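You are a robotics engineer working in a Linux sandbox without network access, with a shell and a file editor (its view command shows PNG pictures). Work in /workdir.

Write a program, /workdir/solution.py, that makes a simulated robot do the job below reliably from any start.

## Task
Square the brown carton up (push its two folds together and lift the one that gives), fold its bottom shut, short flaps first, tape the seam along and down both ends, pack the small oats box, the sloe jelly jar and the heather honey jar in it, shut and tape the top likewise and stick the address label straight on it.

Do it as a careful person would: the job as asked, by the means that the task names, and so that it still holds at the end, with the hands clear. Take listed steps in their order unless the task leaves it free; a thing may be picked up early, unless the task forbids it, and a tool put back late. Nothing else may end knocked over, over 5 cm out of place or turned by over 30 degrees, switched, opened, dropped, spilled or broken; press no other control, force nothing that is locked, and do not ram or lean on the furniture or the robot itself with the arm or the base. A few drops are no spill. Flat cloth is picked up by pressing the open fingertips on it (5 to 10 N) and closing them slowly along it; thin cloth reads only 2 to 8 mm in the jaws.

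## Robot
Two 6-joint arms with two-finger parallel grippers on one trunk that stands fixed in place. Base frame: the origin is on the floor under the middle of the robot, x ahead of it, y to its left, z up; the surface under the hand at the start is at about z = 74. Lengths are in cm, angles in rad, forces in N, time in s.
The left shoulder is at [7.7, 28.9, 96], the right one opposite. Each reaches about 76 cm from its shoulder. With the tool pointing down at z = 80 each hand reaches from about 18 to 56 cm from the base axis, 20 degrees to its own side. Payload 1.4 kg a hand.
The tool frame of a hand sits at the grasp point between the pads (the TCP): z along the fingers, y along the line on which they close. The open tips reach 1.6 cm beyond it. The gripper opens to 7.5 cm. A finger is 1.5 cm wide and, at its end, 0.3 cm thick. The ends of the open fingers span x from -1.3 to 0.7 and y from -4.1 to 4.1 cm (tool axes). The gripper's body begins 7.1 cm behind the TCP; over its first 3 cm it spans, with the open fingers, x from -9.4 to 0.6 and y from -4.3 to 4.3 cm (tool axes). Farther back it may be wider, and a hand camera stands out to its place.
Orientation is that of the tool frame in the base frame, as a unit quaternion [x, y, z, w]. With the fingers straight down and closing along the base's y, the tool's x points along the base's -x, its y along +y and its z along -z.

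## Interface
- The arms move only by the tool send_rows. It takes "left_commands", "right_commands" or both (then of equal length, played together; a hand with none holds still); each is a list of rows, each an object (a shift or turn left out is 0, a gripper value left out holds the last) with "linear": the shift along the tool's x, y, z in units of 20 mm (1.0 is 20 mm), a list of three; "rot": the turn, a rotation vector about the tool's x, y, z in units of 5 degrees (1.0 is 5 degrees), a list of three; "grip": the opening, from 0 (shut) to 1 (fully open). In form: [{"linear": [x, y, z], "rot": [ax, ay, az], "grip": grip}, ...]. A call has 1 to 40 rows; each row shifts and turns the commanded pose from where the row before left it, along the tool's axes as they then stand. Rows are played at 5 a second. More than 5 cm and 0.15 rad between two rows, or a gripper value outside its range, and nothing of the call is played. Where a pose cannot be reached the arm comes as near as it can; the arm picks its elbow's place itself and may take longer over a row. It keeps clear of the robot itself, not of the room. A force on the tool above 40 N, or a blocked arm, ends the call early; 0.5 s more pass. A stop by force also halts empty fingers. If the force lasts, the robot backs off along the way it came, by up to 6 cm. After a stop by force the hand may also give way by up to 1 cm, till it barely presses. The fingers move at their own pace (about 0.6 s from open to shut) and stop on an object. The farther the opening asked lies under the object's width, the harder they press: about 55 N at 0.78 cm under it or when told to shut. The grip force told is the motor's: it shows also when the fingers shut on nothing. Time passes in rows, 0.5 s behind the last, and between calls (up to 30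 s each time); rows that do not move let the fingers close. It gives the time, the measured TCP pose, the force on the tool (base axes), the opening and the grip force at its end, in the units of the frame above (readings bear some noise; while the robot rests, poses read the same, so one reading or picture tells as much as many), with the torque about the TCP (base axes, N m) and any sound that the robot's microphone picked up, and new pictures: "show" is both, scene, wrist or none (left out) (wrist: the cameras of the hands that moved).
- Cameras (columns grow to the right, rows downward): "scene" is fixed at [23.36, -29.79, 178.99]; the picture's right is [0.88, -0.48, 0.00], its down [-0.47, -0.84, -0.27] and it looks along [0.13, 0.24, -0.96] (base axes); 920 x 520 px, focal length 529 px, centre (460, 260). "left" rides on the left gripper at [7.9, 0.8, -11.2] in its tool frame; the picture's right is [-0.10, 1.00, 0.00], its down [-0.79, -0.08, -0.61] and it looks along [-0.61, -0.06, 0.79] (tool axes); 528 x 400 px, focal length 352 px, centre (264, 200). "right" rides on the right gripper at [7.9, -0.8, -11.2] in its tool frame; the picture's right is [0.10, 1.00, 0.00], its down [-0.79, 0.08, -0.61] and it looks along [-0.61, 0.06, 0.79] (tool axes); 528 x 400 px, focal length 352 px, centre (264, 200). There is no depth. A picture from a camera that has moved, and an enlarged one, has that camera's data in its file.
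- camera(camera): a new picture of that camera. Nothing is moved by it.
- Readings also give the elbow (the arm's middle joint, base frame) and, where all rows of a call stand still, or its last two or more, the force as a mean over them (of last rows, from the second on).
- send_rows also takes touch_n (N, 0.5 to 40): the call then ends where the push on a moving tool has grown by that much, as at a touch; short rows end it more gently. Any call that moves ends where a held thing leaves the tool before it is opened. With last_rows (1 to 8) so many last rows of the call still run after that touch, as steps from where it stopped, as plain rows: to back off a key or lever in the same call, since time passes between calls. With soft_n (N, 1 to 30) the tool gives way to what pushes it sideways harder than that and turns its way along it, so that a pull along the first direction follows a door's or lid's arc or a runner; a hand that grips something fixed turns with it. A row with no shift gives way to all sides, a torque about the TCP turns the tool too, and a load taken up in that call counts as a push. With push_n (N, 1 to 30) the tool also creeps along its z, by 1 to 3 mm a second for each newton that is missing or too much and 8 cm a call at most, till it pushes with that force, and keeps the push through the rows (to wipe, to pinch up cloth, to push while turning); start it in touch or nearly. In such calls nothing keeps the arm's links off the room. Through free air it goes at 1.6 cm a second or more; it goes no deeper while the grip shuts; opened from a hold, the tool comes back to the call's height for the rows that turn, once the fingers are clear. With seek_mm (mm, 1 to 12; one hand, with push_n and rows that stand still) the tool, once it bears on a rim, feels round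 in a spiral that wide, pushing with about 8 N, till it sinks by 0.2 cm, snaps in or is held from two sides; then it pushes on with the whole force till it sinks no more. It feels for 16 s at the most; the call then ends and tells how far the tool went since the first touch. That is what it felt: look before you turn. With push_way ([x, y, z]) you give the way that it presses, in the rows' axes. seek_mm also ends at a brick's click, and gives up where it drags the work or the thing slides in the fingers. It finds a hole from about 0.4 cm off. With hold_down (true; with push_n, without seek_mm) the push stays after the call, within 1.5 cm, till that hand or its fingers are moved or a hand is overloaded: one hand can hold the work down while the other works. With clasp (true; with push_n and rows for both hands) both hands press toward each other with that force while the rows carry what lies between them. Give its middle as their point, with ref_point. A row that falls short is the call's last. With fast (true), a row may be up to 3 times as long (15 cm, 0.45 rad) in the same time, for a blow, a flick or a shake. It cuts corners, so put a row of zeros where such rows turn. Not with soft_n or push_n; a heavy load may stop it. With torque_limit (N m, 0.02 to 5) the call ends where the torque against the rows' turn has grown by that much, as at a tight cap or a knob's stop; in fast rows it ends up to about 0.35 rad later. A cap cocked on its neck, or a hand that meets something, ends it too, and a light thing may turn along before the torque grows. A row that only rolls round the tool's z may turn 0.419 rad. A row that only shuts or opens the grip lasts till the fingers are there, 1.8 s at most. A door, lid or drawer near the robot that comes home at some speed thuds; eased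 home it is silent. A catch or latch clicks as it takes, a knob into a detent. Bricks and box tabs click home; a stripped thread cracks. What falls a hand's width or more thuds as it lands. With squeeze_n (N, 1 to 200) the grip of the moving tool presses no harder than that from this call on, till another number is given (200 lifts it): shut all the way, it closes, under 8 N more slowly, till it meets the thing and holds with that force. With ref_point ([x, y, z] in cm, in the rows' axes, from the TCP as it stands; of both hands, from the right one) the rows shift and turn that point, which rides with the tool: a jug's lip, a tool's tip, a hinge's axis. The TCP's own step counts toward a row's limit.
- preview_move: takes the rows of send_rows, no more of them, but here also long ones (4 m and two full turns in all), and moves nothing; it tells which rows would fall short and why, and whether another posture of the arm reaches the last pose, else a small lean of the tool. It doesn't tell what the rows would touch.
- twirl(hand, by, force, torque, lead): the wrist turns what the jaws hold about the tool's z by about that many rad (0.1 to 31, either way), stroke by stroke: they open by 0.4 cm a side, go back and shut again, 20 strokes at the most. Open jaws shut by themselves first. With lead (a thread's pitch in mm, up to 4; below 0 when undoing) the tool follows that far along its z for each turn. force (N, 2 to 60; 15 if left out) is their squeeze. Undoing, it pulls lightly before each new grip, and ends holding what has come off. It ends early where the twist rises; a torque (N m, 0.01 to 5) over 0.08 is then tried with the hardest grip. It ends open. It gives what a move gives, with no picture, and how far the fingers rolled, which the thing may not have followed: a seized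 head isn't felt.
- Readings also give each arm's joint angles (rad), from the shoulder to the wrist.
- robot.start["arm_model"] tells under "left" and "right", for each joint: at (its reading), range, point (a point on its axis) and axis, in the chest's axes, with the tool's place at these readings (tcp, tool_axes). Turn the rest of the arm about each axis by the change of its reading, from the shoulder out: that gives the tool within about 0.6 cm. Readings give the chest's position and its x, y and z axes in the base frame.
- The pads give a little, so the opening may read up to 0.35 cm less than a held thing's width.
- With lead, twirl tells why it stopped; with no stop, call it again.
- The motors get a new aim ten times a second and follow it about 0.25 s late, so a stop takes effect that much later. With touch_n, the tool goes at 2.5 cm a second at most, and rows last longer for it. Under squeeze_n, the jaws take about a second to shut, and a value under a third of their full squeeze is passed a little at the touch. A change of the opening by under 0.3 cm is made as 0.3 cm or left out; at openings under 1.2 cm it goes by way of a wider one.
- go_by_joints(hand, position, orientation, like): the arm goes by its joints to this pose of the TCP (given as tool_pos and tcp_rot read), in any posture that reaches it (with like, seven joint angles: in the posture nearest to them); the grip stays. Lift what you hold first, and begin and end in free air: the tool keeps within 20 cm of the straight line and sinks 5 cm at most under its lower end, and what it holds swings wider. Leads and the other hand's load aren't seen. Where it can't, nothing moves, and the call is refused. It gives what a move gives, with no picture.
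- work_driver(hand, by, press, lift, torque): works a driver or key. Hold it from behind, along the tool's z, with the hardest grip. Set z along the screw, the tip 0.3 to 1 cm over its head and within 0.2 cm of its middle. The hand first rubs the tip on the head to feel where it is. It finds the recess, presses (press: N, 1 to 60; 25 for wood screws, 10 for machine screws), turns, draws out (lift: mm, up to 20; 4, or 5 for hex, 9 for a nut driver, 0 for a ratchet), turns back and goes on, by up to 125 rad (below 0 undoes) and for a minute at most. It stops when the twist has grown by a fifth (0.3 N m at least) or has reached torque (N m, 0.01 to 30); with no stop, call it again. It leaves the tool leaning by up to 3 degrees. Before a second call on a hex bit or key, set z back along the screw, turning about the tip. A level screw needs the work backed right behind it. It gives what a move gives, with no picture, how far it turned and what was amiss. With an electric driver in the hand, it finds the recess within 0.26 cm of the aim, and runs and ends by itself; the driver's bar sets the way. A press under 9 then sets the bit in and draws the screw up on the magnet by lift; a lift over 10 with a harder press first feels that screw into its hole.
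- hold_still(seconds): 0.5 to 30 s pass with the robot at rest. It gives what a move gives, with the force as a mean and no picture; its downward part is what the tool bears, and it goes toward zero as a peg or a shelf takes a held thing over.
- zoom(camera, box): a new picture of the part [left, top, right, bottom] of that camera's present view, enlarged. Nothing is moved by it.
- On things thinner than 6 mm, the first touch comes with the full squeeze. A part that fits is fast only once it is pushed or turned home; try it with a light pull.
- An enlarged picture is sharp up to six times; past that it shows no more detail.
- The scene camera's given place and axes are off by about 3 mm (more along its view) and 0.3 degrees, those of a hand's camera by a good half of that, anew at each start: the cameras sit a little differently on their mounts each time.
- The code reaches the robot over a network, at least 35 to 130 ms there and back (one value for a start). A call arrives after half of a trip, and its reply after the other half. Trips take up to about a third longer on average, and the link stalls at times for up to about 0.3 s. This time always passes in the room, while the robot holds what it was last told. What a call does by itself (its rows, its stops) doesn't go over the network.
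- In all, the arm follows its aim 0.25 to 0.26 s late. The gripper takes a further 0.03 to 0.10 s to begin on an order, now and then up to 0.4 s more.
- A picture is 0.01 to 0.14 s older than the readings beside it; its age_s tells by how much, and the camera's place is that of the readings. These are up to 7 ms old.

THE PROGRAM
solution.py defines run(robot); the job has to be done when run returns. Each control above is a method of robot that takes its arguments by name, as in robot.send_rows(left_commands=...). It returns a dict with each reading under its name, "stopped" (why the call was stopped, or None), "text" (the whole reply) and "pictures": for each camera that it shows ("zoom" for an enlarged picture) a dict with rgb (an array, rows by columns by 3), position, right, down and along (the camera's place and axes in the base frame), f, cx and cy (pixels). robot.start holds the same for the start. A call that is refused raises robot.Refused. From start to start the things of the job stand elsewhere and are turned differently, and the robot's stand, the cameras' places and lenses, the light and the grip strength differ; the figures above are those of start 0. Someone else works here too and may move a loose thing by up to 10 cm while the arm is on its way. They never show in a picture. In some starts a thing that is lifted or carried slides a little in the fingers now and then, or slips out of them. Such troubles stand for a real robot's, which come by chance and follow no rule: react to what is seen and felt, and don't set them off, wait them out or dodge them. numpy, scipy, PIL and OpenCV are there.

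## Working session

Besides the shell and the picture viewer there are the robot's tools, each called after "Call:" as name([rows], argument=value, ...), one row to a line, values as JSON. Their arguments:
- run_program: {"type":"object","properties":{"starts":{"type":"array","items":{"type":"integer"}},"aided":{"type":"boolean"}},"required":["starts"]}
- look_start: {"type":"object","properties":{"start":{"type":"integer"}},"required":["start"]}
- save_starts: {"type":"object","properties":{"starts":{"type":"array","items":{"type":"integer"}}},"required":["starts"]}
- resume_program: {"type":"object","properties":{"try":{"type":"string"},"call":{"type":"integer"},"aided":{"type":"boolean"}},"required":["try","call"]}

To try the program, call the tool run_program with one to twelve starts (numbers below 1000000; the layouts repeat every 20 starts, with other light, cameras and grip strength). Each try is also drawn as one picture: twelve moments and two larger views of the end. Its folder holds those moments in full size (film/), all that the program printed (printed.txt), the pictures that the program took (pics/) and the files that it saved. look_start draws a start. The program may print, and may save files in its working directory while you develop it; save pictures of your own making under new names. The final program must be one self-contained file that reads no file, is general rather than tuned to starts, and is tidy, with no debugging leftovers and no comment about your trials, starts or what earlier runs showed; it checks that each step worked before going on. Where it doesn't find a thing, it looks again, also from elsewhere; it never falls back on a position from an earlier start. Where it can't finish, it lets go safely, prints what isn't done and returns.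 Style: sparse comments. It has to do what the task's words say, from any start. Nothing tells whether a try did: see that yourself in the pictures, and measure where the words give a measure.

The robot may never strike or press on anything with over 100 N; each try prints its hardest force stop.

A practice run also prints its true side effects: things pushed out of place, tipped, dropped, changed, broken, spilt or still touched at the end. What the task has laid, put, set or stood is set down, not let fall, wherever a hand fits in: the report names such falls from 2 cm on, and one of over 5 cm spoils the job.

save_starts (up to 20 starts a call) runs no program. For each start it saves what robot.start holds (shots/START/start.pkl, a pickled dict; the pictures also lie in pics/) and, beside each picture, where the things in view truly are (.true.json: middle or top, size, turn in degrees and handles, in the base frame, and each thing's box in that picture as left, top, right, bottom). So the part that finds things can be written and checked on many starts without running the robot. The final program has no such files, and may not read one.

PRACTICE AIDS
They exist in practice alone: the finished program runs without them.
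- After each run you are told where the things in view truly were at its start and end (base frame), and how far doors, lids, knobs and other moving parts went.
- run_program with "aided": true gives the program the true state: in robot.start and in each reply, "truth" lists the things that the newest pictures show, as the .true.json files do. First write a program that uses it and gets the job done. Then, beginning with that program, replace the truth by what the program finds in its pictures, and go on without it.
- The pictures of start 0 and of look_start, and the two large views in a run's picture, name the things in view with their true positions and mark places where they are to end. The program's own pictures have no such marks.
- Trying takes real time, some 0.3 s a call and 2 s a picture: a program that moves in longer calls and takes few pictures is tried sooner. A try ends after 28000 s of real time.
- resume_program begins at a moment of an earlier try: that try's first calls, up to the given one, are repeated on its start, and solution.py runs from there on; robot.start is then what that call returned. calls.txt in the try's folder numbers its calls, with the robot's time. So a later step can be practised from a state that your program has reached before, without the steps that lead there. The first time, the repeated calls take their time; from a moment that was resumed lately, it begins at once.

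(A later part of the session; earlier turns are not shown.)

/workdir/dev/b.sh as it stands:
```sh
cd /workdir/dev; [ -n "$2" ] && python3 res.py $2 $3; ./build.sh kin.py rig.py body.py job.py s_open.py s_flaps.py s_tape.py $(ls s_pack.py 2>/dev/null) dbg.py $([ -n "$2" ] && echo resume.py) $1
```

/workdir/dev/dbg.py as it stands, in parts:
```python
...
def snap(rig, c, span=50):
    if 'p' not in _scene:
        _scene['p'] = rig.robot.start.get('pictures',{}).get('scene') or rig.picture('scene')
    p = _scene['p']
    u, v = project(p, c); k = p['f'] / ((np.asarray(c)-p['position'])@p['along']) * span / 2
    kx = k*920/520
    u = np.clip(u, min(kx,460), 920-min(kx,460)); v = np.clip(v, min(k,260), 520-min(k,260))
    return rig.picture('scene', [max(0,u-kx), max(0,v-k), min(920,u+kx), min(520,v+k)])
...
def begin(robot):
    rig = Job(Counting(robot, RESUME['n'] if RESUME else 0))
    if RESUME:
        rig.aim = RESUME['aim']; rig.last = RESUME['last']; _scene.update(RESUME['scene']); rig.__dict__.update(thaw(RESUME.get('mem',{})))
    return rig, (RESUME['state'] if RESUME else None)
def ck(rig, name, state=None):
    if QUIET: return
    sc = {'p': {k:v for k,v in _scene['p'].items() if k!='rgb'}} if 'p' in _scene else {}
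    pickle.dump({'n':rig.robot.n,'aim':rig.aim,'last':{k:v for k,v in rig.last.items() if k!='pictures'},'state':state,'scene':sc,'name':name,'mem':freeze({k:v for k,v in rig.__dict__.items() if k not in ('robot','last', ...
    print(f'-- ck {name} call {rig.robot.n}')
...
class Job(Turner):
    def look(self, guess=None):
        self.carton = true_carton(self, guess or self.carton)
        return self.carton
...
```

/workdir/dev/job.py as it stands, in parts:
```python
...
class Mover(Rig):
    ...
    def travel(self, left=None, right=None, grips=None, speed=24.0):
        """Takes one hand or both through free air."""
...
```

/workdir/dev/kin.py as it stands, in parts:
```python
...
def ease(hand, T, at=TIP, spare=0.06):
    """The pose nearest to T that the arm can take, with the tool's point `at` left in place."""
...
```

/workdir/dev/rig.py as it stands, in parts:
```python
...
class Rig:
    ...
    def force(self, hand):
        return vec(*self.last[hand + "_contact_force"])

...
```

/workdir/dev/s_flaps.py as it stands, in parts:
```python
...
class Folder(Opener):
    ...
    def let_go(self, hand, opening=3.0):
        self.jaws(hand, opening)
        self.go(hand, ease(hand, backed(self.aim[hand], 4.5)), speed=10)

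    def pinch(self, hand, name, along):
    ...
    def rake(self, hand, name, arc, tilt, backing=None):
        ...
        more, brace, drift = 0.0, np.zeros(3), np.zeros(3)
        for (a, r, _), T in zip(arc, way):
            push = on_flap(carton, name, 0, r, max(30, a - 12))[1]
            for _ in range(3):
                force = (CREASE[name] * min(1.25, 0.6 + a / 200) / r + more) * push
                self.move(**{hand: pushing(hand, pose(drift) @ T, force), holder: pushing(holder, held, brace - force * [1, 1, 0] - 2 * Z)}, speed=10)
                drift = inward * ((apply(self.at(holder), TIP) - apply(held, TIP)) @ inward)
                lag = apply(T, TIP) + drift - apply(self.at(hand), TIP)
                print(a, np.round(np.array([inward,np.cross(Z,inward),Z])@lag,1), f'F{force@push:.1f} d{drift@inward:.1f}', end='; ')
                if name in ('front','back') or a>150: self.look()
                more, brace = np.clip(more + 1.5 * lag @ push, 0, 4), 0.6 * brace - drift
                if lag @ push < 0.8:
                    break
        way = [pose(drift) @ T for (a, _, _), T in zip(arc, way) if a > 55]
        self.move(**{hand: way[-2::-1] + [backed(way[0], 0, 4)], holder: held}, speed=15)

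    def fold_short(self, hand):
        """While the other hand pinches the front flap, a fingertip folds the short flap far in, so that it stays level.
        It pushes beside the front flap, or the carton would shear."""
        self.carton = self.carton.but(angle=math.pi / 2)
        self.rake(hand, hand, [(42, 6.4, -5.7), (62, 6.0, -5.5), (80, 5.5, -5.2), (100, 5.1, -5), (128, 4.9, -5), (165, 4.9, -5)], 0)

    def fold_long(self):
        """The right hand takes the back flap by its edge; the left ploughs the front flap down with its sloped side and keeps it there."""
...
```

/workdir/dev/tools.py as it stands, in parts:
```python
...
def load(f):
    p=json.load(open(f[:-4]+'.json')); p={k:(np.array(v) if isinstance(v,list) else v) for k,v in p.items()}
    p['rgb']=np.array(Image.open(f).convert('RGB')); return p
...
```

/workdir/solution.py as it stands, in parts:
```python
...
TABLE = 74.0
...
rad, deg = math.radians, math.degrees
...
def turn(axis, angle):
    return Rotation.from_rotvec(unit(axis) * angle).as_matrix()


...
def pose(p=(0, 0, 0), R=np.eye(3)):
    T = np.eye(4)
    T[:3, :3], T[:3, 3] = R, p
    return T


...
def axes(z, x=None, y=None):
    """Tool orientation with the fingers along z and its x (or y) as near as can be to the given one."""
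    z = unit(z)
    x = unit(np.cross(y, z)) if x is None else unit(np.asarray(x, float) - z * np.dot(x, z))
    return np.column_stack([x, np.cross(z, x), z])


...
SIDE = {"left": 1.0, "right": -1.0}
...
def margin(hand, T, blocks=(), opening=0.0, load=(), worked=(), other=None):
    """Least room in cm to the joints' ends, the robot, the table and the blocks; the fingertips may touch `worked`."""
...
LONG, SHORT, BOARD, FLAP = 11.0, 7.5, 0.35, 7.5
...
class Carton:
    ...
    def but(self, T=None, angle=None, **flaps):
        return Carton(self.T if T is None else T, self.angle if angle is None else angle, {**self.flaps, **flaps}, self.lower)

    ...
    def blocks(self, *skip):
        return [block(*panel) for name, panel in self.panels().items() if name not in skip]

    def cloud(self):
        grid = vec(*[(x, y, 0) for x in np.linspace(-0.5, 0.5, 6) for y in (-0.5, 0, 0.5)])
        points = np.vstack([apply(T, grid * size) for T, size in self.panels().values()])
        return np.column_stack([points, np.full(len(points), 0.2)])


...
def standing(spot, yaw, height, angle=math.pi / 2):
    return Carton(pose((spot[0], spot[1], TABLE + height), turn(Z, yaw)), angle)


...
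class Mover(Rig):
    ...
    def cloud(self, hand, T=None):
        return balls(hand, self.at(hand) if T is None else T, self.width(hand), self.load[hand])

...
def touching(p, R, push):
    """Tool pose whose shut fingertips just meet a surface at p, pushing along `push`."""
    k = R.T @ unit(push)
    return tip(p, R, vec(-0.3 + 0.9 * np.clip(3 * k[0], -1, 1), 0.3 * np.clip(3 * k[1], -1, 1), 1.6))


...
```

Call:
run_program(starts=[2,3,7,8,9], aided=true)

```text
start 2: the program ran to its end; ended at 174 s after 78 calls; force stops 0; side effects: none; picture: runs/063_start2/film.png
truly, at the start (base frame, cm): brown carton middle [34.8, -13.6, 74.2], turned -87.0 degrees; small oats box middle [28.6, 32.1, 75.8], turned -26.0 degrees; brown carton inside top [30.4, -13.8, 81.8], turned -87.0 degrees; sloe jelly jar middle [22.2, 13.4, 77.1], turned 87.0 degrees; heather honey jar middle [35.9, 7.0, 77.1], turned -150.0 degrees; address label middle [44.8, 21.3, 81.5], turned -109.0 degrees; brown carton left bottom flap middle [26.2, -10.5, 74.8], turned to 0.0 degrees (shut 90.0, open 0.0); brown carton left wall middle [34.7, -10.1, 74.8], turned to 2.0 degrees (shut 90.0, open 0.0); brown carton front bottom flap middle [26.0, -14.0, 74.2], turned to 0.0 degrees (shut 90.0, open 0.0); label feeder middle [47.2, 20.4, 77.7], turned -109.0 degrees; brown carton left top flap middle [43.1, -9.6, 74.8], turned to 0.0 degrees (shut 90.0, open 0.0); brown carton front top flap middle [43.7, -13.1, 74.2], turned to 0.0 degrees (shut 90.0, open 0.0); brown carton back wall middle [35.6, -28.5, 75.1], turned to 178.0 degrees (shut 90.0, open 0.0); brown carton back bottom flap middle [26.7, -29.0, 75.1], turned to 0.0 degrees (shut 90.0, open 0.0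); brown carton back top flap middle [44.5, -28.1, 75.1], turned to 0.0 degrees (shut 90.0, open 0.0); carton leaflet middle [67.3, -13.8, 87.3], turned -94.0 degrees
truly, at the end (base frame, cm): brown carton middle [34.8, -13.6, 74.2], turned -87.0 degrees; small oats box middle [28.6, 32.1, 75.8], turned -26.0 degrees; brown carton inside top [30.4, -13.8, 81.8], turned -87.0 degrees; sloe jelly jar middle [22.2, 13.4, 77.1], turned 87.0 degrees; heather honey jar middle [35.9, 7.0, 77.1], turned -150.0 degrees; address label middle [44.8, 21.3, 81.5], turned -109.0 degrees; red tape gun middle [36.2, -50.4, 76.9], turned 41.0 degrees; label feeder middle [47.2, 20.4, 77.7], turned -109.0 degrees; brown carton right bottom flap middle [27.3, -32.5, 74.4], turned to -0.0 degrees (shut 90.0, open 0.0); brown carton back bottom flap middle [26.7, -29.0, 75.1], turned to 0.0 degrees (shut 90.0, open 0.0); brown carton right wall middle [35.8, -32.1, 74.4], turned to 2.0 degrees (shut 90.0, open 0.0); brown carton back wall middle [35.6, -28.5, 75.1], turned to 178.0 degrees (shut 90.0, open 0.0); brown carton right top flap middle [44.3, -31.6, 74.4], turned to -0.0 degrees (shut 90.0, open 0.0); brown carton back top flap middle [44.5, -28.1, 75.1], turned to 0.0 degrees (shut 90.0, open 0.0)
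truly, parts that move: brown carton left bottom flap turns from 90 (shut) to 0 (open) degrees: 0 at the start, 0 to 0 on the way, 0 at the end; brown carton left wall turns from 90 (shut) to 0 (open) degrees: 2 at the start, 2 to 2 on the way, 2 at the end; brown carton front bottom flap turns from 90 (shut) to 0 (open) degrees: 0 at the start, 0 to 0 on the way, 0 at the end; brown carton left top flap turns from 90 (shut) to 0 (open) degrees: 0 at the start, 0 to 0 on the way, 0 at the end; brown carton front top flap turns from 90 (shut) to 0 (open) degrees: 0 at the start, 0 to 0 on the way, 0 at the end; brown carton back wall turns from 90 (shut) to 0 (open) degrees: 178 at the start, 178 to 178 on the way, 178 at the end; brown carton back bottom flap turns from 90 (shut) to 0 (open) degrees: 0 at the start, 0 to 0 on the way, 0 at the end; brown carton back top flap turns from 90 (shut) to 0 (open) degrees: 0 at the start, 0 to 0 on the way, 0 at the end

0 g51.1 up dp[ 0.   0.8 -0.3] dr[-0.  1.  5.] roller[2.6 0.1 0.6]; wall dp[-0.   0.3  0.6] dr[4. 2. 6.] roller[-2.2 -0.1  0.6]; top dp[-0.3 -0.4  0.7] dr[2. 2. 6.] roller[-1.5 -0.1 -0.1]; 
1 g51.7 up dp[-0.5  0.8 -0.2] dr[-2.  1.  4.] roller[2.2 0.7 0.5]; wall dp[-0.4  0.3  0.7] dr[3. 2. 5.] roller[-2.  -0.1  0.1]; top dp[-0.7 -0.5  0.7] dr[-1.  3.  5.] roller[-1.3 -0.1 -0.5]; 
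2 g50.8 up dp[-0.3  0.9 -0.2] dr[-3.  1.  5.] roller[2.5 0.8 0.3]; wall dp[-0.4  0.1  0.8] dr[-2.  2.  6.] roller[-2.   0.4  0.2]; top dp[-0.6 -0.4  0.7] dr[1. 2. 6.] roller[-1.4 -0.1 -0.5]; 
3 g50.4 up dp[-0.5  0.8 -0.2] dr[2. 1. 5.] roller[2.  1.1 0.6]; wall dp[-0.5  0.1  0.7] dr[1. 2. 6.] roller[-1.9  0.   0.1]; top dp[-0.7 -0.4  0.7] dr[-0.  3.  5.] roller[-1.3 -0.1 -0.5];

start 3: the program ran to its end; ended at 180 s after 78 calls; force stops 0; side effects: none; picture: runs/063_start3/film.png
truly, at the start (base frame, cm): brown carton middle [41.6, -11.0, 74.2], turned -82.0 degrees; small oats box middle [35.7, 31.1, 75.8], turned 81.0 degrees; brown carton inside top [37.1, -11.6, 81.8], turned -82.0 degrees; sloe jelly jar middle [40.1, 8.2, 77.1], turned -162.0 degrees; heather honey jar middle [53.6, 11.1, 77.1], turned -24.0 degrees; address label middle [46.5, 25.1, 81.5], turned -107.0 degrees; brown carton left bottom flap middle [32.7, -8.7, 74.8], turned to 0.0 degrees (shut 90.0, open 0.0); brown carton front bottom flap middle [32.8, -12.3, 74.2], turned to 0.0 degrees (shut 90.0, open 0.0); label feeder middle [49.0, 24.3, 77.7], turned -107.0 degrees; brown carton left wall middle [41.1, -7.5, 74.8], turned to 2.0 degrees (shut 90.0, open 0.0); brown carton back bottom flap middle [34.9, -27.1, 75.1], turned to 0.0 degrees (shut 90.0, open 0.0); brown carton left top flap middle [49.5, -6.3, 74.8], turned to 0.0 degrees (shut 90.0, open 0.0); brown carton back wall middle [43.7, -25.8, 75.1], turned to 178.0 degrees (shut 90.0, open 0.0); brown carton front top flap middle [50.4, -9.7, 74.2], turned to 0.0 degrees (shut 90.0, open 0.0); brown carton back top flap middle [52.5, -24.6, 75.1], turned to 0.0 degrees (shut 90.0, open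 0.0)
truly, at the end (base frame, cm): brown carton middle [41.6, -11.0, 74.2], turned -82.0 degrees; small oats box middle [35.7, 31.1, 75.8], turned 81.0 degrees; brown carton inside top [37.1, -11.6, 81.8], turned -82.0 degrees; sloe jelly jar middle [40.1, 8.2, 77.1], turned -162.0 degrees; heather honey jar middle [53.6, 11.1, 77.1], turned -24.0 degrees; address label middle [46.5, 25.1, 81.5], turned -107.0 degrees; label feeder middle [49.0, 24.3, 77.7], turned -107.0 degrees; brown carton right bottom flap middle [35.8, -30.5, 74.4], turned to -0.0 degrees (shut 90.0, open 0.0); red tape gun middle [50.4, -48.7, 76.9], turned 40.0 degrees; brown carton back bottom flap middle [34.9, -27.1, 75.1], turned to 0.0 degrees (shut 90.0, open 0.0); brown carton right wall middle [44.2, -29.3, 74.4], turned to 2.0 degrees (shut 90.0, open 0.0); brown carton back wall middle [43.7, -25.8, 75.1], turned to 178.0 degrees (shut 90.0, open 0.0)
truly, parts that move: brown carton left bottom flap turns from 90 (shut) to 0 (open) degrees: 0 at the start, 0 to 0 on the way, 0 at the end; brown carton front bottom flap turns from 90 (shut) to 0 (open) degrees: 0 at the start, 0 to 0 on the way, 0 at the end; brown carton left wall turns from 90 (shut) to 0 (open) degrees: 2 at the start, 2 to 2 on the way, 2 at the end; brown carton back bottom flap turns from 90 (shut) to 0 (open) degrees: 0 at the start, 0 to 0 on the way, 0 at the end; brown carton left top flap turns from 90 (shut) to 0 (open) degrees: 0 at the start, 0 to 0 on the way, 0 at the end; brown carton back wall turns from 90 (shut) to 0 (open) degrees: 178 at the start, 178 to 178 on the way, 178 at the end; brown carton front top flap turns from 90 (shut) to 0 (open) degrees: 0 at the start, 0 to 0 on the way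, 0 at the end; brown carton back top flap turns from 90 (shut) to 0 (open) degrees: 0 at the start, 0 to 0 on the way, 0 at the end

0 g54.2 up dp[ 0.1  1.2 -0.7] dr[0. 2. 5.] roller[2.8 0.1 1.4]; wall dp[ 0.7  0.3 -0.2] dr[-1.  1.  4.] roller[-1.6 -0.6  1.1]; top dp[ 0.4  0.4 -0.2] dr[-1.  2.  6.] roller[-2.6 -0.7  0.5]; 
1 g54.0 up dp[ 0.1  1.1 -0.6] dr[1. 2. 5.] roller[2.8 0.1 1.1]; wall dp[ 0.7  0.2 -0.1] dr[-0. -2.  4.] roller[-1.4  0.5  1.1]; top dp[ 0.6  0.4 -0. ] dr[-1. -2.  6.] roller[-2.6  0.5  0.6]; 
2 g53.8 up dp[-0.2  1.  -0.6] dr[-0.  1.  5.] roller[2.6 0.6 0.8]; wall dp[ 0.3  0.3 -0.3] dr[ 3. -2.  4.] roller[-1.5  0.3  0.7]; top dp[ 0.1  0.4 -0.2] dr[-0. -2.  6.] roller[-2.4  0.4  0.2]; 
3 g54.0 up dp[-0.2  1.  -0.7] dr[0. 2. 5.] roller[2.5 0.8 1.3]; wall dp[ 0.3  0.2 -0.2] dr[-2. -2.  4.] roller[-1.4  0.4  0.6]; top dp[ 0.1  0.4 -0.2] dr[-2. -2.  7.] roller[-2.6  0.4  0.2];

start 7: the program ran to its end; ended at 106 s after 44 calls; force stops 0; side effects: none; picture: runs/063_start7/film.png
truly, at the start (base frame, cm): brown carton middle [38.3, -16.7, 74.2], turned -110.0 degrees; small oats box middle [46.3, 27.3, 75.8], turned 80.0 degrees; brown carton inside top [34.1, -15.2, 81.8], turned -110.0 degrees; sloe jelly jar middle [28.2, 15.1, 77.1], turned -118.0 degrees; heather honey jar middle [23.0, 27.1, 77.1], turned 69.0 degrees; address label middle [45.1, 9.6, 81.5], turned -124.0 degrees; brown carton left bottom flap middle [31.5, -10.5, 74.8], turned to 0.0 degrees (shut 90.0, open 0.0); brown carton front bottom flap middle [29.9, -13.7, 74.2], turned to 0.0 degrees (shut 90.0, open 0.0); brown carton left wall middle [39.5, -13.4, 74.8], turned to 2.0 degrees (shut 90.0, open 0.0); label feeder middle [47.3, 8.1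, 77.7], turned -124.0 degrees; brown carton back bottom flap middle [24.8, -27.8, 75.1], turned to 0.0 degrees (shut 90.0, open 0.0); brown carton back wall middle [33.2, -30.8, 75.1], turned to 178.0 degrees (shut 90.0, open 0.0); brown carton left top flap middle [47.5, -16.3, 74.8], turned to 0.0 degrees (shut 90.0, open 0.0); brown carton front top flap middle [46.6, -19.7, 74.2], turned to 0.0 degrees (shut 90.0, open 0.0); brown carton back top flap middle [41.6, -33.8, 75.1], turned to 0.0 degrees (shut 90.0, open 0.0)
truly, at the end (base frame, cm): brown carton middle [38.3, -16.7, 74.2], turned -110.0 degrees; small oats box middle [46.3, 27.3, 75.8], turned 80.0 degrees; brown carton inside top [34.1, -15.2, 81.8], turned -110.0 degrees; sloe jelly jar middle [28.2, 15.1, 77.1], turned -118.0 degrees; heather honey jar middle [23.0, 27.1, 77.1], turned 69.0 degrees; address label middle [45.1, 9.6, 81.5], turned -124.0 degrees; red tape gun middle [45.0, -58.2, 76.9], turned 17.0 degrees; brown carton right top flap middle [40.0, -37.0, 74.4], turned to -0.0 degrees (shut 90.0, open 0.0); brown carton back top flap middle [41.6, -33.8, 75.1], turned to 0.0 degrees (shut 90.0, open 0.0); brown carton back wall middle [33.2, -30.8, 75.1], turned to 178.0 degrees (shut 90.0, open 0.0); brown carton back bottom flap middle [24.8, -27.8, 75.1], turned to 0.0 degrees (shut 90.0, open 0.0); brown carton front top flap middle [46.6, -19.7, 74.2], turned to 0.0 degrees (shut 90.0, open 0.0); label feeder middle [47.3, 8.1, 77.7], turned -124.0 degrees; brown carton left top flap middle [47.5, -16.3, 74.8], turned to 0.0 degrees (shut 90.0, open 0.0)
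truly, parts that move: brown carton left bottom flap turns from 90 (shut) to 0 (open) degrees: 0 at the start, 0 to 0 on the way, 0 at the end; brown carton front bottom flap turns from 90 (shut) to 0 (open) degrees: 0 at the start, 0 to 0 on the way, 0 at the end; brown carton left wall turns from 90 (shut) to 0 (open) degrees: 2 at the start, 2 to 2 on the way, 2 at the end; brown carton back bottom flap turns from 90 (shut) to 0 (open) degrees: 0 at the start, 0 to 0 on the way, 0 at the end; brown carton back wall turns from 90 (shut) to 0 (open) degrees: 178 at the start, 178 to 178 on the way, 178 at the end; brown carton left top flap turns from 90 (shut) to 0 (open) degrees: 0 at the start, 0 to 0 on the way, 0 at the end; brown carton front top flap turns from 90 (shut) to 0 (open) degrees: 0 at the start, 0 to 0 on the way, 0 at the end; brown carton back top flap turns from 90 (shut) to 0 (open) degrees: 0 at the start, 0 to 0 on the way, 0 at the end

0 g53.9 up dp[ 0.1 -0.3  0.2] dr[ 1. -0.  0.] roller[-0.3 -0.1 -0.1]; wall dp[-0.4 -0.   0.8] dr[-1.  6.  2.] roller[-0.5 -1.1 -0.2]; top dp[-0.6 -0.8  0.9] dr[ 1.  7. -1.] roller[ 1.1 -1.3 -0.6]; 
1 g53.8 up dp[-0.1 -0.3  0.3] dr[ 3. -0.  0.] roller[-0.4  0.1 -0.2]; wall dp[-0.5 -0.   1. ] dr[-1.  6.  2.] roller[-0.5 -1.  -0.4]; top dp[-0.7 -0.8  1. ] dr[-1.  7. -1.] roller[ 1.1 -1.2 -0.7];    ! stop at 105.6 stopped in row 10 (right hand): the held thing left the tool; the commanded pose is now the measured one 

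2 g41.6 up lost ([45.0, -58.2, 76.9], 17.0, 0)

start 8: the program crashed; ended at 3 s after 2 calls; force stops 0; side effects: none; picture: runs/063_start8/film.png
truly, at the start (base frame, cm): brown carton middle [42.9, -22.2, 74.2], turned -76.0 degrees; small oats box middle [49.9, -3.3, 75.8], turned 52.0 degrees; brown carton inside top [38.6, -23.3, 81.8], turned -76.0 degrees; sloe jelly jar middle [31.3, 8.4, 77.1], turned -130.0 degrees; heather honey jar middle [43.7, 8.4, 77.1], turned -165.0 degrees; address label middle [59.7, 12.2, 81.5], turned -55.0 degrees; brown carton left bottom flap middle [33.8, -20.9, 74.8], turned to 0.0 degrees (shut 90.0, open 0.0); brown carton front bottom flap middle [34.3, -24.4, 74.2], turned to 0.0 degrees (shut 90.0, open 0.0); brown carton left wall middle [42.0, -18.8, 74.8], turned to 2.0 degrees (shut 90.0, open 0.0); brown carton back bottom flap middle [38.0, -38.9, 75.1], turned to 0.0 degrees (shut 90.0, open 0.0); brown carton back wall middle [46.6, -36.7, 75.1], turned to 178.0 degrees (shut 90.0, open 0.0); brown carton left top flap middle [50.2, -16.7, 74.8], turned to 0.0 degrees (shut 90.0, open 0.0); brown carton front top flap middle [51.5, -20.0, 74.2], turned to 0.0 degrees (shut 90.0, open 0.0); label feeder middle [61.9, 13.7, 77.7], turned -55.0 degrees; brown carton back top flap middle [55.2, -34.5, 75.1], turned to 0.0 degrees (shut 90.0, open 0.0)
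truly, at the end (base frame, cm): brown carton middle [42.9, -22.2, 74.2], turned -76.0 degrees; small oats box middle [49.9, -3.3, 75.8], turned 52.0 degrees; brown carton inside top [38.6, -23.3, 81.8], turned -76.0 degrees; sloe jelly jar middle [31.3, 8.4, 77.1], turned -130.0 degrees; heather honey jar middle [43.7, 8.4, 77.1], turned -165.0 degrees; address label middle [59.7, 12.2, 81.5], turned -55.0 degrees; brown carton back bottom flap middle [38.0, -38.9, 75.1], turned to 0.0 degrees (shut 90.0, open 0.0); brown carton back wall middle [46.6, -36.7, 75.1], turned to 178.0 degrees (shut 90.0, open 0.0); brown carton front bottom flap middle [34.3, -24.4, 74.2], turned to 0.0 degrees (shut 90.0, open 0.0); brown carton left bottom flap middle [33.8, -20.9, 74.8], turned to 0.0 degrees (shut 90.0, open 0.0)
truly, parts that move: brown carton left bottom flap turns from 90 (shut) to 0 (open) degrees: 0 at the start, 0 to 0 on the way, 0 at the end; brown carton front bottom flap turns from 90 (shut) to 0 (open) degrees: 0 at the start, 0 to 0 on the way, 0 at the end; brown carton left wall turns from 90 (shut) to 0 (open) degrees: 2 at the start, 2 to 2 on the way, 2 at the end; brown carton back bottom flap turns from 90 (shut) to 0 (open) degrees: 0 at the start, 0 to 0 on the way, 0 at the end; brown carton back wall turns from 90 (shut) to 0 (open) degrees: 178 at the start, 178 to 178 on the way, 178 at the end; brown carton left top flap turns from 90 (shut) to 0 (open) degrees: 0 at the start, 0 to 0 on the way, 0 at the end; brown carton front top flap turns from 90 (shut) to 0 (open) degrees: 0 at the start, 0 to 0 on the way, 0 at the end; brown carton back top flap turns from 90 (shut) to 0 (open) degrees: 0 at the start, 0 to 0 on the way, 0 at the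 end
Traceback (most recent call last):
  File "solution.py", line 1213, in run
    rig.take_gun(); print(f"\n{k} g{rig.last['right_grip_force']}",end=' ')
    ~~~~~~~~~~~~^^
  File "solution.py", line 895, in take_gun
    T = self.gun @ GRIP
        ^^^^^^^^
AttributeError: 'Job' object has no attribute 'gun'

start 9: the program ran to its end; ended at 194 s after 78 calls; force stops 0; side effects: none; picture: runs/063_start9/film.png
truly, at the start (base frame, cm): brown carton middle [43.7, -22.5, 74.2], turned -68.0 degrees; small oats box middle [35.0, 12.3, 75.8], turned 74.0 degrees; brown carton inside top [39.6, -24.2, 81.8], turned -68.0 degrees; sloe jelly jar middle [29.6, -1.8, 77.1], turned -122.0 degrees; heather honey jar middle [41.3, 0.0, 77.1], turned -61.0 degrees; address label middle [55.3, 7.7, 81.5], turned -96.0 degrees; brown carton left bottom flap middle [34.5, -22.5, 74.8], turned to 0.0 degrees (shut 90.0, open 0.0); brown carton front bottom flap middle [35.5, -25.9, 74.2], turned to 0.0 degrees (shut 90.0, open 0.0); brown carton left wall middle [42.4, -19.3, 74.8], turned to 2.0 degrees (shut 90.0, open 0.0); brown carton back bottom flap middle [41.1, -39.7, 75.1], turned to 0.0 degrees (shut 90.0, open 0.0); brown carton back wall middle [49.4, -36.4, 75.1], turned to 178.0 degrees (shut 90.0, open 0.0); brown carton left top flap middle [50.3, -16.1, 74.8], turned to 0.0 degrees (shut 90.0, open 0.0); label feeder middle [57.9, 7.4, 77.7], turned -96.0 degrees; brown carton front top flap middle [51.9, -19.2, 74.2], turned to 0.0 degrees (shut 90.0, open 0.0); brown carton back top flap middle [57.6, -33.1, 75.1], turned to 0.0 degrees (shut 90.0, open 0.0); red tape gun middle [47.8, -62.5, 76.9], turned 31.0 degrees
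truly, at the end (base frame, cm): brown carton middle [43.7, -22.5, 74.2], turned -68.0 degrees; small oats box middle [35.0, 12.3, 75.8], turned 74.0 degrees; brown carton inside top [39.6, -24.2, 81.8], turned -68.0 degrees; sloe jelly jar middle [29.6, -1.8, 77.1], turned -122.0 degrees; heather honey jar middle [41.3, 0.0, 77.1], turned -61.0 degrees; address label middle [55.3, 7.7, 81.5], turned -96.0 degrees; brown carton back bottom flap middle [41.1, -39.7, 75.1], turned to 0.0 degrees (shut 90.0, open 0.0); brown carton back wall middle [49.4, -36.4, 75.1], turned to 178.0 degrees (shut 90.0, open 0.0); brown carton front bottom flap middle [35.5, -25.9, 74.2], turned to 0.0 degrees (shut 90.0, open 0.0); red tape gun middle [49.7, -63.5, 76.9], turned 29.0 degrees; brown carton left bottom flap middle [34.5, -22.5, 74.8], turned to 0.0 degrees (shut 90.0, open 0.0)
truly, parts that move: brown carton left bottom flap turns from 90 (shut) to 0 (open) degrees: 0 at the start, 0 to 0 on the way, 0 at the end; brown carton front bottom flap turns from 90 (shut) to 0 (open) degrees: 0 at the start, 0 to 0 on the way, 0 at the end; brown carton left wall turns from 90 (shut) to 0 (open) degrees: 2 at the start, 2 to 2 on the way, 2 at the end; brown carton back bottom flap turns from 90 (shut) to 0 (open) degrees: 0 at the start, 0 to 0 on the way, 0 at the end; brown carton back wall turns from 90 (shut) to 0 (open) degrees: 178 at the start, 178 to 178 on the way, 178 at the end; brown carton left top flap turns from 90 (shut) to 0 (open) degrees: 0 at the start, 0 to 0 on the way, 0 at the end; brown carton front top flap turns from 90 (shut) to 0 (open) degrees: 0 at the start, 0 to 0 on the way, 0 at the end; brown carton back top flap turns from 90 (shut) to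 0 (open) degrees: 0 at the start, 0 to 0 on the way, 0 at the end

0 g54.9 up dp[ 0.   0.3 -0.5] dr[ 1.  1. -0.] roller[0.3 0.  0.9]; wall dp[ 0.4  0.3 -0.1] dr[-1. -0. -1.] roller[ 0.1 -0.   0.4]; top dp[ 0.6  0.2 -0.1] dr[-2. -1.  1.] roller[-0.7  0.2  0.7]; 
1 g55.1 up dp[-0.2  0.3 -0.5] dr[-0.  0.  0.] roller[0.3 0.2 0.6]; wall dp[ 0.2  0.2 -0.3] dr[-0. -1. -1.] roller[ 0.3 -0.   0.1]; top dp[ 0.5  0.2 -0.1] dr[-3. -1.  2.] roller[-0.9  0.3  0.5];    ! tight way 0.0 ('right', 'reach:0.8')

2 g54.7 up dp[-0.1  0.3 -0.5] dr[ 0.  1. -0.] roller[0.2 0.2 1. ]; wall dp[ 0.2  0.3 -0.2] dr[-0. -0. -1.] roller[ 0.2 -0.1  0.1]; top dp[ 0.4  0.2 -0.2] dr[-2. -1.  2.] roller[-1.   0.2  0.4]; 
3 g54.7 up dp[-0.1  0.2 -0.5] dr[-1.  1. -0.] roller[0.1 0.1 0.8]; wall dp[ 0.4  0.3 -0.1] dr[ 2. -1. -1.] roller[0.2 0.1 0.2]; top dp[ 0.7  0.3 -0.1] dr[-1. -1.  2.] roller[-0.9  0.4  0.7];
```

```bash
cd /workdir/runs; sed -n '/^def run(robot)/,$p' 035_start7/solution.py | head -24; cut -c1-200 035_start7/printed.txt | head -20; cd ../dev; cat lay.py | head -30; sed -n 22,28p dbg.py
```

```text
def run(robot):
    rig, st = begin(robot)
    if not RESUME:
        c,e,n = flat_frame(robot); rig.edge = 20; true_things(rig)
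        rig.carton = lying(c, azimuth(e), rad(2))
        rig.travel(**ASIDE, grips={'left':0,'right':0}); rig.look()
        for k in range(2):
            spot, room = rig.flat_spot(rig.carton, rig.around()); print('spot', spot.wall('front')[0], deg(azimuth(spot.a)), room)
            if spot is rig.carton: break
            rig.drag(spot); rig.look(spot)
        ck(rig,'flat')
        c = rig.carton.wall('front')[0]
        rig.push_open(0.05); rig.look(lying(c,azimuth(rig.carton.a),rad(42))); ck(rig,'lying')
        if rig.carton.angle < 0.4: return
        goal = standing((42,-16),rad(-80),12.6,rad(55))
        rig.stand_up(goal); rig.look(goal); ck(rig,'stand')
   carton o[ 35.7 -23.7  74.7] yaw-110 c[ 0.94 -0.34  0.  ] th2.0 cost0.00 kB=0 kT=0
spot [ 35.   -15.    74.35] -81.0 1.9085812769959505
   carton o[ 35.5 -22.7  74.6] yaw-83 c[ 0.99  0.13 -0.  ] th2.0 cost0.01 fB=0 kB=0 lB=0 fT=0 kT=0 lT=0
spot [ 35.   -15.    74.35] -81.0 1.9085812769959505
   carton o[ 35.5 -22.7  74.6] yaw-83 c[ 0.99  0.13 -0.  ] th2.0 cost0.01 fB=0 kB=0 lB=0 fT=0 kT=0 lT=0
-- ck flat call 12
[40.4] pressed | l [31.7 -1.5 75.2] e[  1.9  11.4 -11. ] r33.2 F[-4 26  4] w0.00 | r [ 36.2 -37.6  77.1] e[  7.8 -12.4  -1.9] r35.4 F[  1 -25   2] w0.00
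[-0.94  1.08  1.59]
   carton o[ 35.2 -10.7  83. ] yaw-80 c[ 0.98  0.18 -0.05] th99.6 cost0.02 fB=0 kB=-0 lB=3 rB=-0 fT=2 kT=0 lT=3 rT=0
   carton o[ 36.  -17.6  79.2] yaw-76 c[ 0.97  0.24 -0.  ] th40.1 cost0.02 fB=1 kB=0 lB=1 rB=-0 fT=1 lT=1
-- ck lying call 24
stand room 1.7763413218355364
   carton o[ 36.  -17.6  79.2] yaw-76 c[ 0.97  0.24 -0.  ] th40.1 cost0.02 fB=1 kB=0 lB=1 fT=1 kT=0 lT=1
   carton o[ 46.8 -14.9  87. ] yaw-69 c[ 0.62  0.24 -0.75] th42.5 cost0.01 fB=1 kB=-0 lB=1 rB=-0 fT=1 lT=1
[60.2] pinch | r [ 45.  -19.3  98.8] e[ 0.1 -0.2  0. ] r0.9 F[ 0 -1  1] w0.31
   carton o[ 46.7 -15.1  87.2] yaw-73 c[ 0.57  0.19 -0.8 ] th42.8 cost0.02 fB=1 kB=2 lB=1 rB=-0 fT=4 lT=-1
   carton o[ 41.4 -16.4  87.5] yaw-78 c[ 0.41  0.14 -0.9 ] th34.9 cost0.01 fB=1 kB=-4 lB=1 rB=-0 fT=3 lT=-1
[64.4] down | r [ 47.9 -20.4  98.7] e[ 0.7 -0.2  1.9] r4.1 F[-4  0  4] w0.31
   carton o[ 45.4 -16.   87.2] yaw-79 c[ 0.1   0.08 -0.99] th30.6 cost0.02 fB=1 kB=8 lB=1 rB=-5 fT=3 lT=-1
   carton o[ 47.5 -14.3  86.7] yaw-81 c[-0.01 -0.   -1.  ] th37.2 cost0.02 fB=1 kB=1 lB=1 rB=-1 fT=2 kT=0 lT=-1
exec(open('/workdir/dev/tools.py').read())
import pickle
def survey(s):
    d=glob.glob(f'/workdir/runs/01[45]_start{s}')[0]
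    T={}
    for c in ['scene','left','right']:
        for t in json.load(open(f'/workdir/shots/{s}/pics/000_{c}.true.json'))['things']: T[t['name']]=t
    for l in pickle.load(open(d+'/log.pkl','rb')):
        for t in l['truth']: T[t['name']]=t
    P={c:load(sorted(glob.glob(d+f'/pics/*_{c}.png'))[-1]) for c in ('scene','left','right')}
    return T,P
if __name__=='__main__':
    ims=[]
    for s in range(20):
        T,P=survey(s)
        F=pose((0,0,74),np.column_stack([-Y,X,Z]))
        im=ortho(P['scene'],F,(-45,85),(0,90),k=3.4,grid=10)
        cv2.putText(im,str(s),(5,40),0,1,(255,0,0),2)
        ims.append(im)
        g=T.get('red tape gun'); l=T.get('carton leaflet')
        print(s,'gun',g and (g['handles'][0][:2],g['yaw']),'leaf',l and (l['centre'][:2],l['yaw']))
    save(np.vstack([np.hstack(ims[i:i+4]) for i in range(0,20,4)]))
    u, v = project(p, c); k = p['f'] / ((np.asarray(c)-p['position'])@p['along']) * span / 2
    kx = k*920/520
    u = np.clip(u, min(kx,460), 920-min(kx,460)); v = np.clip(v, min(k,260), 520-min(k,260))
    return rig.picture('scene', [max(0,u-kx), max(0,v-k), min(920,u+kx), min(520,v+k)])
def truth(rig, name, fresh=None):
    src = fresh if fresh is not None else rig.last
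    for t in src.get('truth') or []:
```

```bash
cd /workdir/dev; cat > s6.py <<'EOF'
import sys; sys.path.insert(0,'/workdir')
from solution import *
def rolled(c0, ang, shift):
    R = turn(c0.a, ang)@c0.T[:3,:3]
    c = c0.but(pose(c0.o+shift,R)); low=c.cloud()[:,2].min()-0.2
    return c.but(pose((TABLE+0.8-low)*Z)@c.T)
def clasp(c,hand,beta,n,roll):
    inward = c.a*SIDE[hand]
    z = math.cos(beta)*inward+math.sin(beta)*n
    return touching(c.o-(LONG+BOARD)*inward, axes(z,y=roll*np.cross(inward,n)), inward)
for yaw,xy in ((-75,(38,-13)),(-90,(40,-8))):
  for total,a0 in ((90,0),(90,90),(180,0)):
    for sign in (1,-1):
      out=f'{yaw} {total} from {a0} sign {sign}'
      for dx in (0,6):
        c0=standing(xy,rad(yaw),12.6).but(front=1.57,back=1.57,left=1.57,right=1.57)
        ss=np.linspace(0,1,total//30+1)
        cs=[rolled(c0,sign*rad(a0+total*s), dx*c0.b*(s if sign>0 else 1-s)) for s in ss]
        for hand in SIDE:
            best=(-99,)
            for beta in (20,32,45,58):
                for mid in range(-30,91,15):
                    for roll in (1,-1):
                        n0=-Z*math.cos(rad(mid))+c0.b*math.sin(rad(mid))
                        Ts=[clasp(c,hand,rad(beta),turn(c0.a,sign*rad(total*(s-0.5)))@n0,roll) for c,s in zip(cs,ss)]
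                        m=4
                        for T,c in zip(Ts,cs):
                            m=min(m,margin(hand,T,(),6,worked=c.blocks()) )
                            if m<=best[0]: break
                        if m>best[0]: best=(m,beta,mid,roll)
            out+=f' | dx{dx} {hand[0]} {best[0]:.1f}{best[1:]}'
      print(out)
EOF
time python3 s6.py
```

```text
-75 90 from 0 sign 1 | dx0 l 2.9(20, -30, 1) | dx0 r 0.8(58, 30, -1) | dx6 l 2.9(20, -30, 1) | dx6 r 0.8(58, 30, -1)
-75 90 from 0 sign -1 | dx0 l 2.9(20, -30, 1) | dx0 r 3.8(58, 30, -1) | dx6 l 2.9(20, -30, 1) | dx6 r 3.8(58, 30, -1)
-75 90 from 90 sign 1 | dx0 l 2.0(32, -30, 1) | dx0 r 1.7(58, 30, -1) | dx6 l 2.0(32, -30, 1) | dx6 r 1.7(58, 30, -1)
-75 90 from 90 sign -1 | dx0 l 2.8(20, -15, 1) | dx0 r 3.5(45, 30, -1) | dx6 l 2.8(20, -15, 1) | dx6 r 3.5(45, 30, -1)
-75 180 from 0 sign 1 | dx0 l -15.9(20, -15, 1) | dx0 r -26.2(20, 0, -1) | dx6 l -11.9(20, -15, 1) | dx6 r -29.1(20, -15, -1)
-75 180 from 0 sign -1 | dx0 l -13.4(32, 0, 1) | dx0 r -26.3(20, 0, -1) | dx6 l -10.4(32, 0, 1) | dx6 r -28.5(58, 15, -1)
-90 90 from 0 sign 1 | dx0 l 2.9(20, 0, 1) | dx0 r 2.8(32, 30, -1) | dx6 l 3.2(45, 15, -1) | dx6 r 3.5(45, 30, -1)
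-90 90 from 0 sign -1 | dx0 l 2.9(20, -15, 1) | dx0 r 4.0(45, 15, -1) | dx6 l 3.5(45, 0, -1) | dx6 r 4.0(45, 15, -1)
-90 90 from 90 sign 1 | dx0 l 2.2(58, 15, -1) | dx0 r 2.6(58, 15, -1) | dx6 l 2.8(20, 15, 1) | dx6 r 2.6(58, 15, -1)
-90 90 from 90 sign -1 | dx0 l 2.8(20, -15, 1) | dx0 r 2.8(45, 15, -1) | dx6 l 2.8(45, 15, -1) | dx6 r 3.5(45, 30, -1)
-90 180 from 0 sign 1 | dx0 l -14.4(20, 15, -1) | dx0 r -16.7(20, 0, -1) | dx6 l -7.9(20, 15, -1) | dx6 r -16.7(20, 0, -1)
-90 180 from 0 sign -1 | dx0 l -10.2(20, 15, -1) | dx0 r -14.1(20, 0, -1) | dx6 l -4.9(20, 15, -1) | dx6 r -14.1(20, 0, -1)
real	0m8.774s
user	0m8.039s
sys	0m0.183s
```

```bash
cd /workdir/runs; for r in 036 037 038 039 040 041 042 043 044 045 046 047 048 049 050 051 052; do echo "== $r: $(grep -o -h '\b[fklr]B=[0-9-]*' ${r}_start7/printed.txt | awk '$0!=p[substr($0,1,1)]{printf "%s ", $0; p[substr($0,1,1)]=$0}' | tr -d 'B=' | cut -c1-330)"; done; python3 - <<'EOF'
import json
for t in json.load(open('/workdir/shots/0/pics/000_scene.true.json'))['things']:
    if any(k in t['name'] for k in ('jar','oats','label','left bottom','front bottom','inside')): print({k:v for k,v in t.items() if k!='box'})
EOF
```

```text
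== 036: f1 k4 l1 r-2 k-4 k7 r-3 k0 r-1 f-1 r-2 f-2 r5 f-0 r1 f-2 r37 r36 f-1 r22 k-2 l38 r26 l31 r27 f-0 k-1 l17 r18 k-0 r17 k1 
== 037: l9 r11 l15 r18 l20 r45 l22 r68 l23 r91 l18 r108 l8 r56 
== 038: l13 r13 l16 r28 k-4 l31 r44 l56 r63 l74 r65 l80 r72 l138 r81 f6 l161 r84 l87 r45 f5 
== 039: l6 l8 f-4 l15 r4 f-12 k-7 l28 r6 f-14 k-6 l34 f-17 k-8 l38 f-11 l18 f-12 l20 r5 l19 r4 f-14 l20 f-15 f-14 l19 l18 
== 040: l12 l28 l55 l80 l40 r10 f-9 r13 f-17 f-11 l17 f-6 f-13 k-9 l21 r16 f-14 k-12 l17 r15 f-12 k-14 l14 r16 f-10 k-13 l12 r15 f-9 k-9 r6 
== 041: l85 l42 f-12 l43 r7 l42 l70 r10 l67 
== 042: f-13 k-6 l19 l8 l6 r4 l8 k-13 l20 r20 
== 043: r46 r30 
== 044: r14 r13 r12 r18 r29 r31 r33 r34 r36 r40 r31 
== 045: r22 r25 r26 r30 r33 r35 r50 r37 
== 046: r34 r56 r79 r101 r126 r162 r161 r107 l32 l41 l67 r105 l84 r103 l101 r92 l142 l156 l82 r91 f6 f7 
== 047: r34 r56 r79 r101 r128 r160 r112 r99 l37 l43 l65 r96 l84 r85 l102 l144 l156 l83 k23 r86 f4 k24 k31 k43 l85 r88 f-5 k59 l116 f-7 l115 k66 l123 r89 k68 k42 l91 k90 l90 r90 
== 048: r35 r57 r79 r102 r130 r172 r118 l33 l48 f-4 l69 r109 l81 r105 l82 l83 r104 l85 r100 l87 r99 l89 l94 k6 l56 k7 l55 f8 l56 f9 f8 
== 049: r172 r119 l167 r100 l99 f6 k16 l90 k17 k25 k28 k24 k26 k12 r99 f18 f19 f25 f26 f29 f31 f16 k11 l89 f12 l122 
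== 050: l99 r100 f28 k21 l90 f42 k27 f57 k34 f76 k35 k36 f77 k37 f78 f44 k19 
== 051: l99 r100 f6 k24 l90 f7 k30 k33 k28 k16 f-5 k18 r99 k24 k22 f4 k21 f7 k18 k24 l89 
== 052: l99 r100 l97 f19 k12 l90 f42 f47 f79 f90 k29 k48 k51 k71 k79 l92 f88 l90 
{'name': 'small oats box', 'centre': [27.4, 16.5, 75.8], 'size': [9.0, 5.0, 3.6], 'yaw': 49.0, 'tilt': 0, 'foot_top_z': [74.0, 77.6]}
{'name': 'brown carton inside', 'top': [35.2, -15.6, 81.8], 'size': [20.8, 13.8], 'yaw': -102.0}
{'name': 'sloe jelly jar', 'centre': [29.7, 4.3, 77.1], 'size': [5.2, 5.2, 6.2], 'yaw': 36.0, 'tilt': 0, 'foot_top_z': [74.0, 80.2]}
{'name': 'heather honey jar', 'centre': [37.1, 23.5, 77.1], 'size': [5.2, 5.2, 6.2], 'yaw': -93.0, 'tilt': 0, 'foot_top_z': [74.0, 80.2]}
{'name': 'address label', 'centre': [51.0, 15.4, 81.5], 'size': [7.6, 11.4, 0.0], 'yaw': -59.0, 'tilt': 0, 'foot_top_z': [81.4, 81.6]}
{'name': 'brown carton left bottom flap', 'centre': [32.0, -11.3, 74.8], 'handles': [[28.6, -13.0, 74.9]], 'moves': 'turns', 'axis': [-0.22, -0.98, 0.03], 'pivot': [35.8, -12.1, 74.8], 'now': 0.0, 'shut_open': [90.0, 0.0]}
{'name': 'brown carton front bottom flap', 'centre': [30.9, -14.6, 74.2], 'handles': [[28.8, -10.5, 74.2]], 'moves': 'turns', 'axis': [0.22, 0.98, 0.0], 'pivot': [34.6, -15.5, 74.2], 'now': 0.0, 'shut_open': [90.0, 0.0]}
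{'name': 'label feeder', 'centre': [53.2, 16.7, 77.7], 'size': [12.0, 11.8, 7.5], 'yaw': -59.0, 'tilt': 0, 'foot_top_z': [74.0, 81.5]}
```

```bash
cd /workdir/dev; python3 - <<'EOF'
s=open('s_flaps.py').read()
s=s.replace('''    def fold_short(self, hand):''','''    def fold_short(self, hand, most=165):''')
s=s.replace('''[(42, 6.4, -5.7), (62, 6.0, -5.5), (80, 5.5, -5.2), (100, 5.1, -5), (128, 4.9, -5), (165, 4.9, -5)], 0)''','''[(42, 6.4, -5.7), (62, 6.0, -5.5), (80, 5.5, -5.2), (100, 5.1, -5)] + [(128, 4.9, -5)] * (most > 140) + [(most, 4.9, -5)], 0)''')
s=s.replace('''                print(a, np.round(np.array([inward,np.cross(Z,inward),Z])@lag,1), f'F{force@push:.1f} d{drift@inward:.1f}', end='; ')
                if name in ('front','back') or a>150: self.look()
''','''                if a == arc[-1][0]: self.look()
''')
open('s_flaps.py','w').write(s)
EOF
cat > e20.py <<'EOF'
def run(robot):
    rig, st = begin(robot)
    rig.let_go('right'); rig.look()
    rig.fold_short('right',116); rig.look(rig.carton.but(right=1.0))
    rig.let_go('left'); rig.travel(left=ease('left',pose(-7*rig.carton.a)@rig.aim['left'])); rig.pinch('right','front',8); rig.look()
    rig.fold_short('left',116); rig.look(rig.carton.but(left=1.0)); ck(rig,'short')
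    rig.let_go('right'); rig.travel(left=ease('left',pose(-6*rig.carton.a-8*rig.carton.b)@rig.aim['left'])); rig.look(); rig.fold_long(); rig.look(); snap(rig,rig.carton.o,40)
EOF
./b.sh e20.py 39 square
```

```text
039_start7 call 44
built
```

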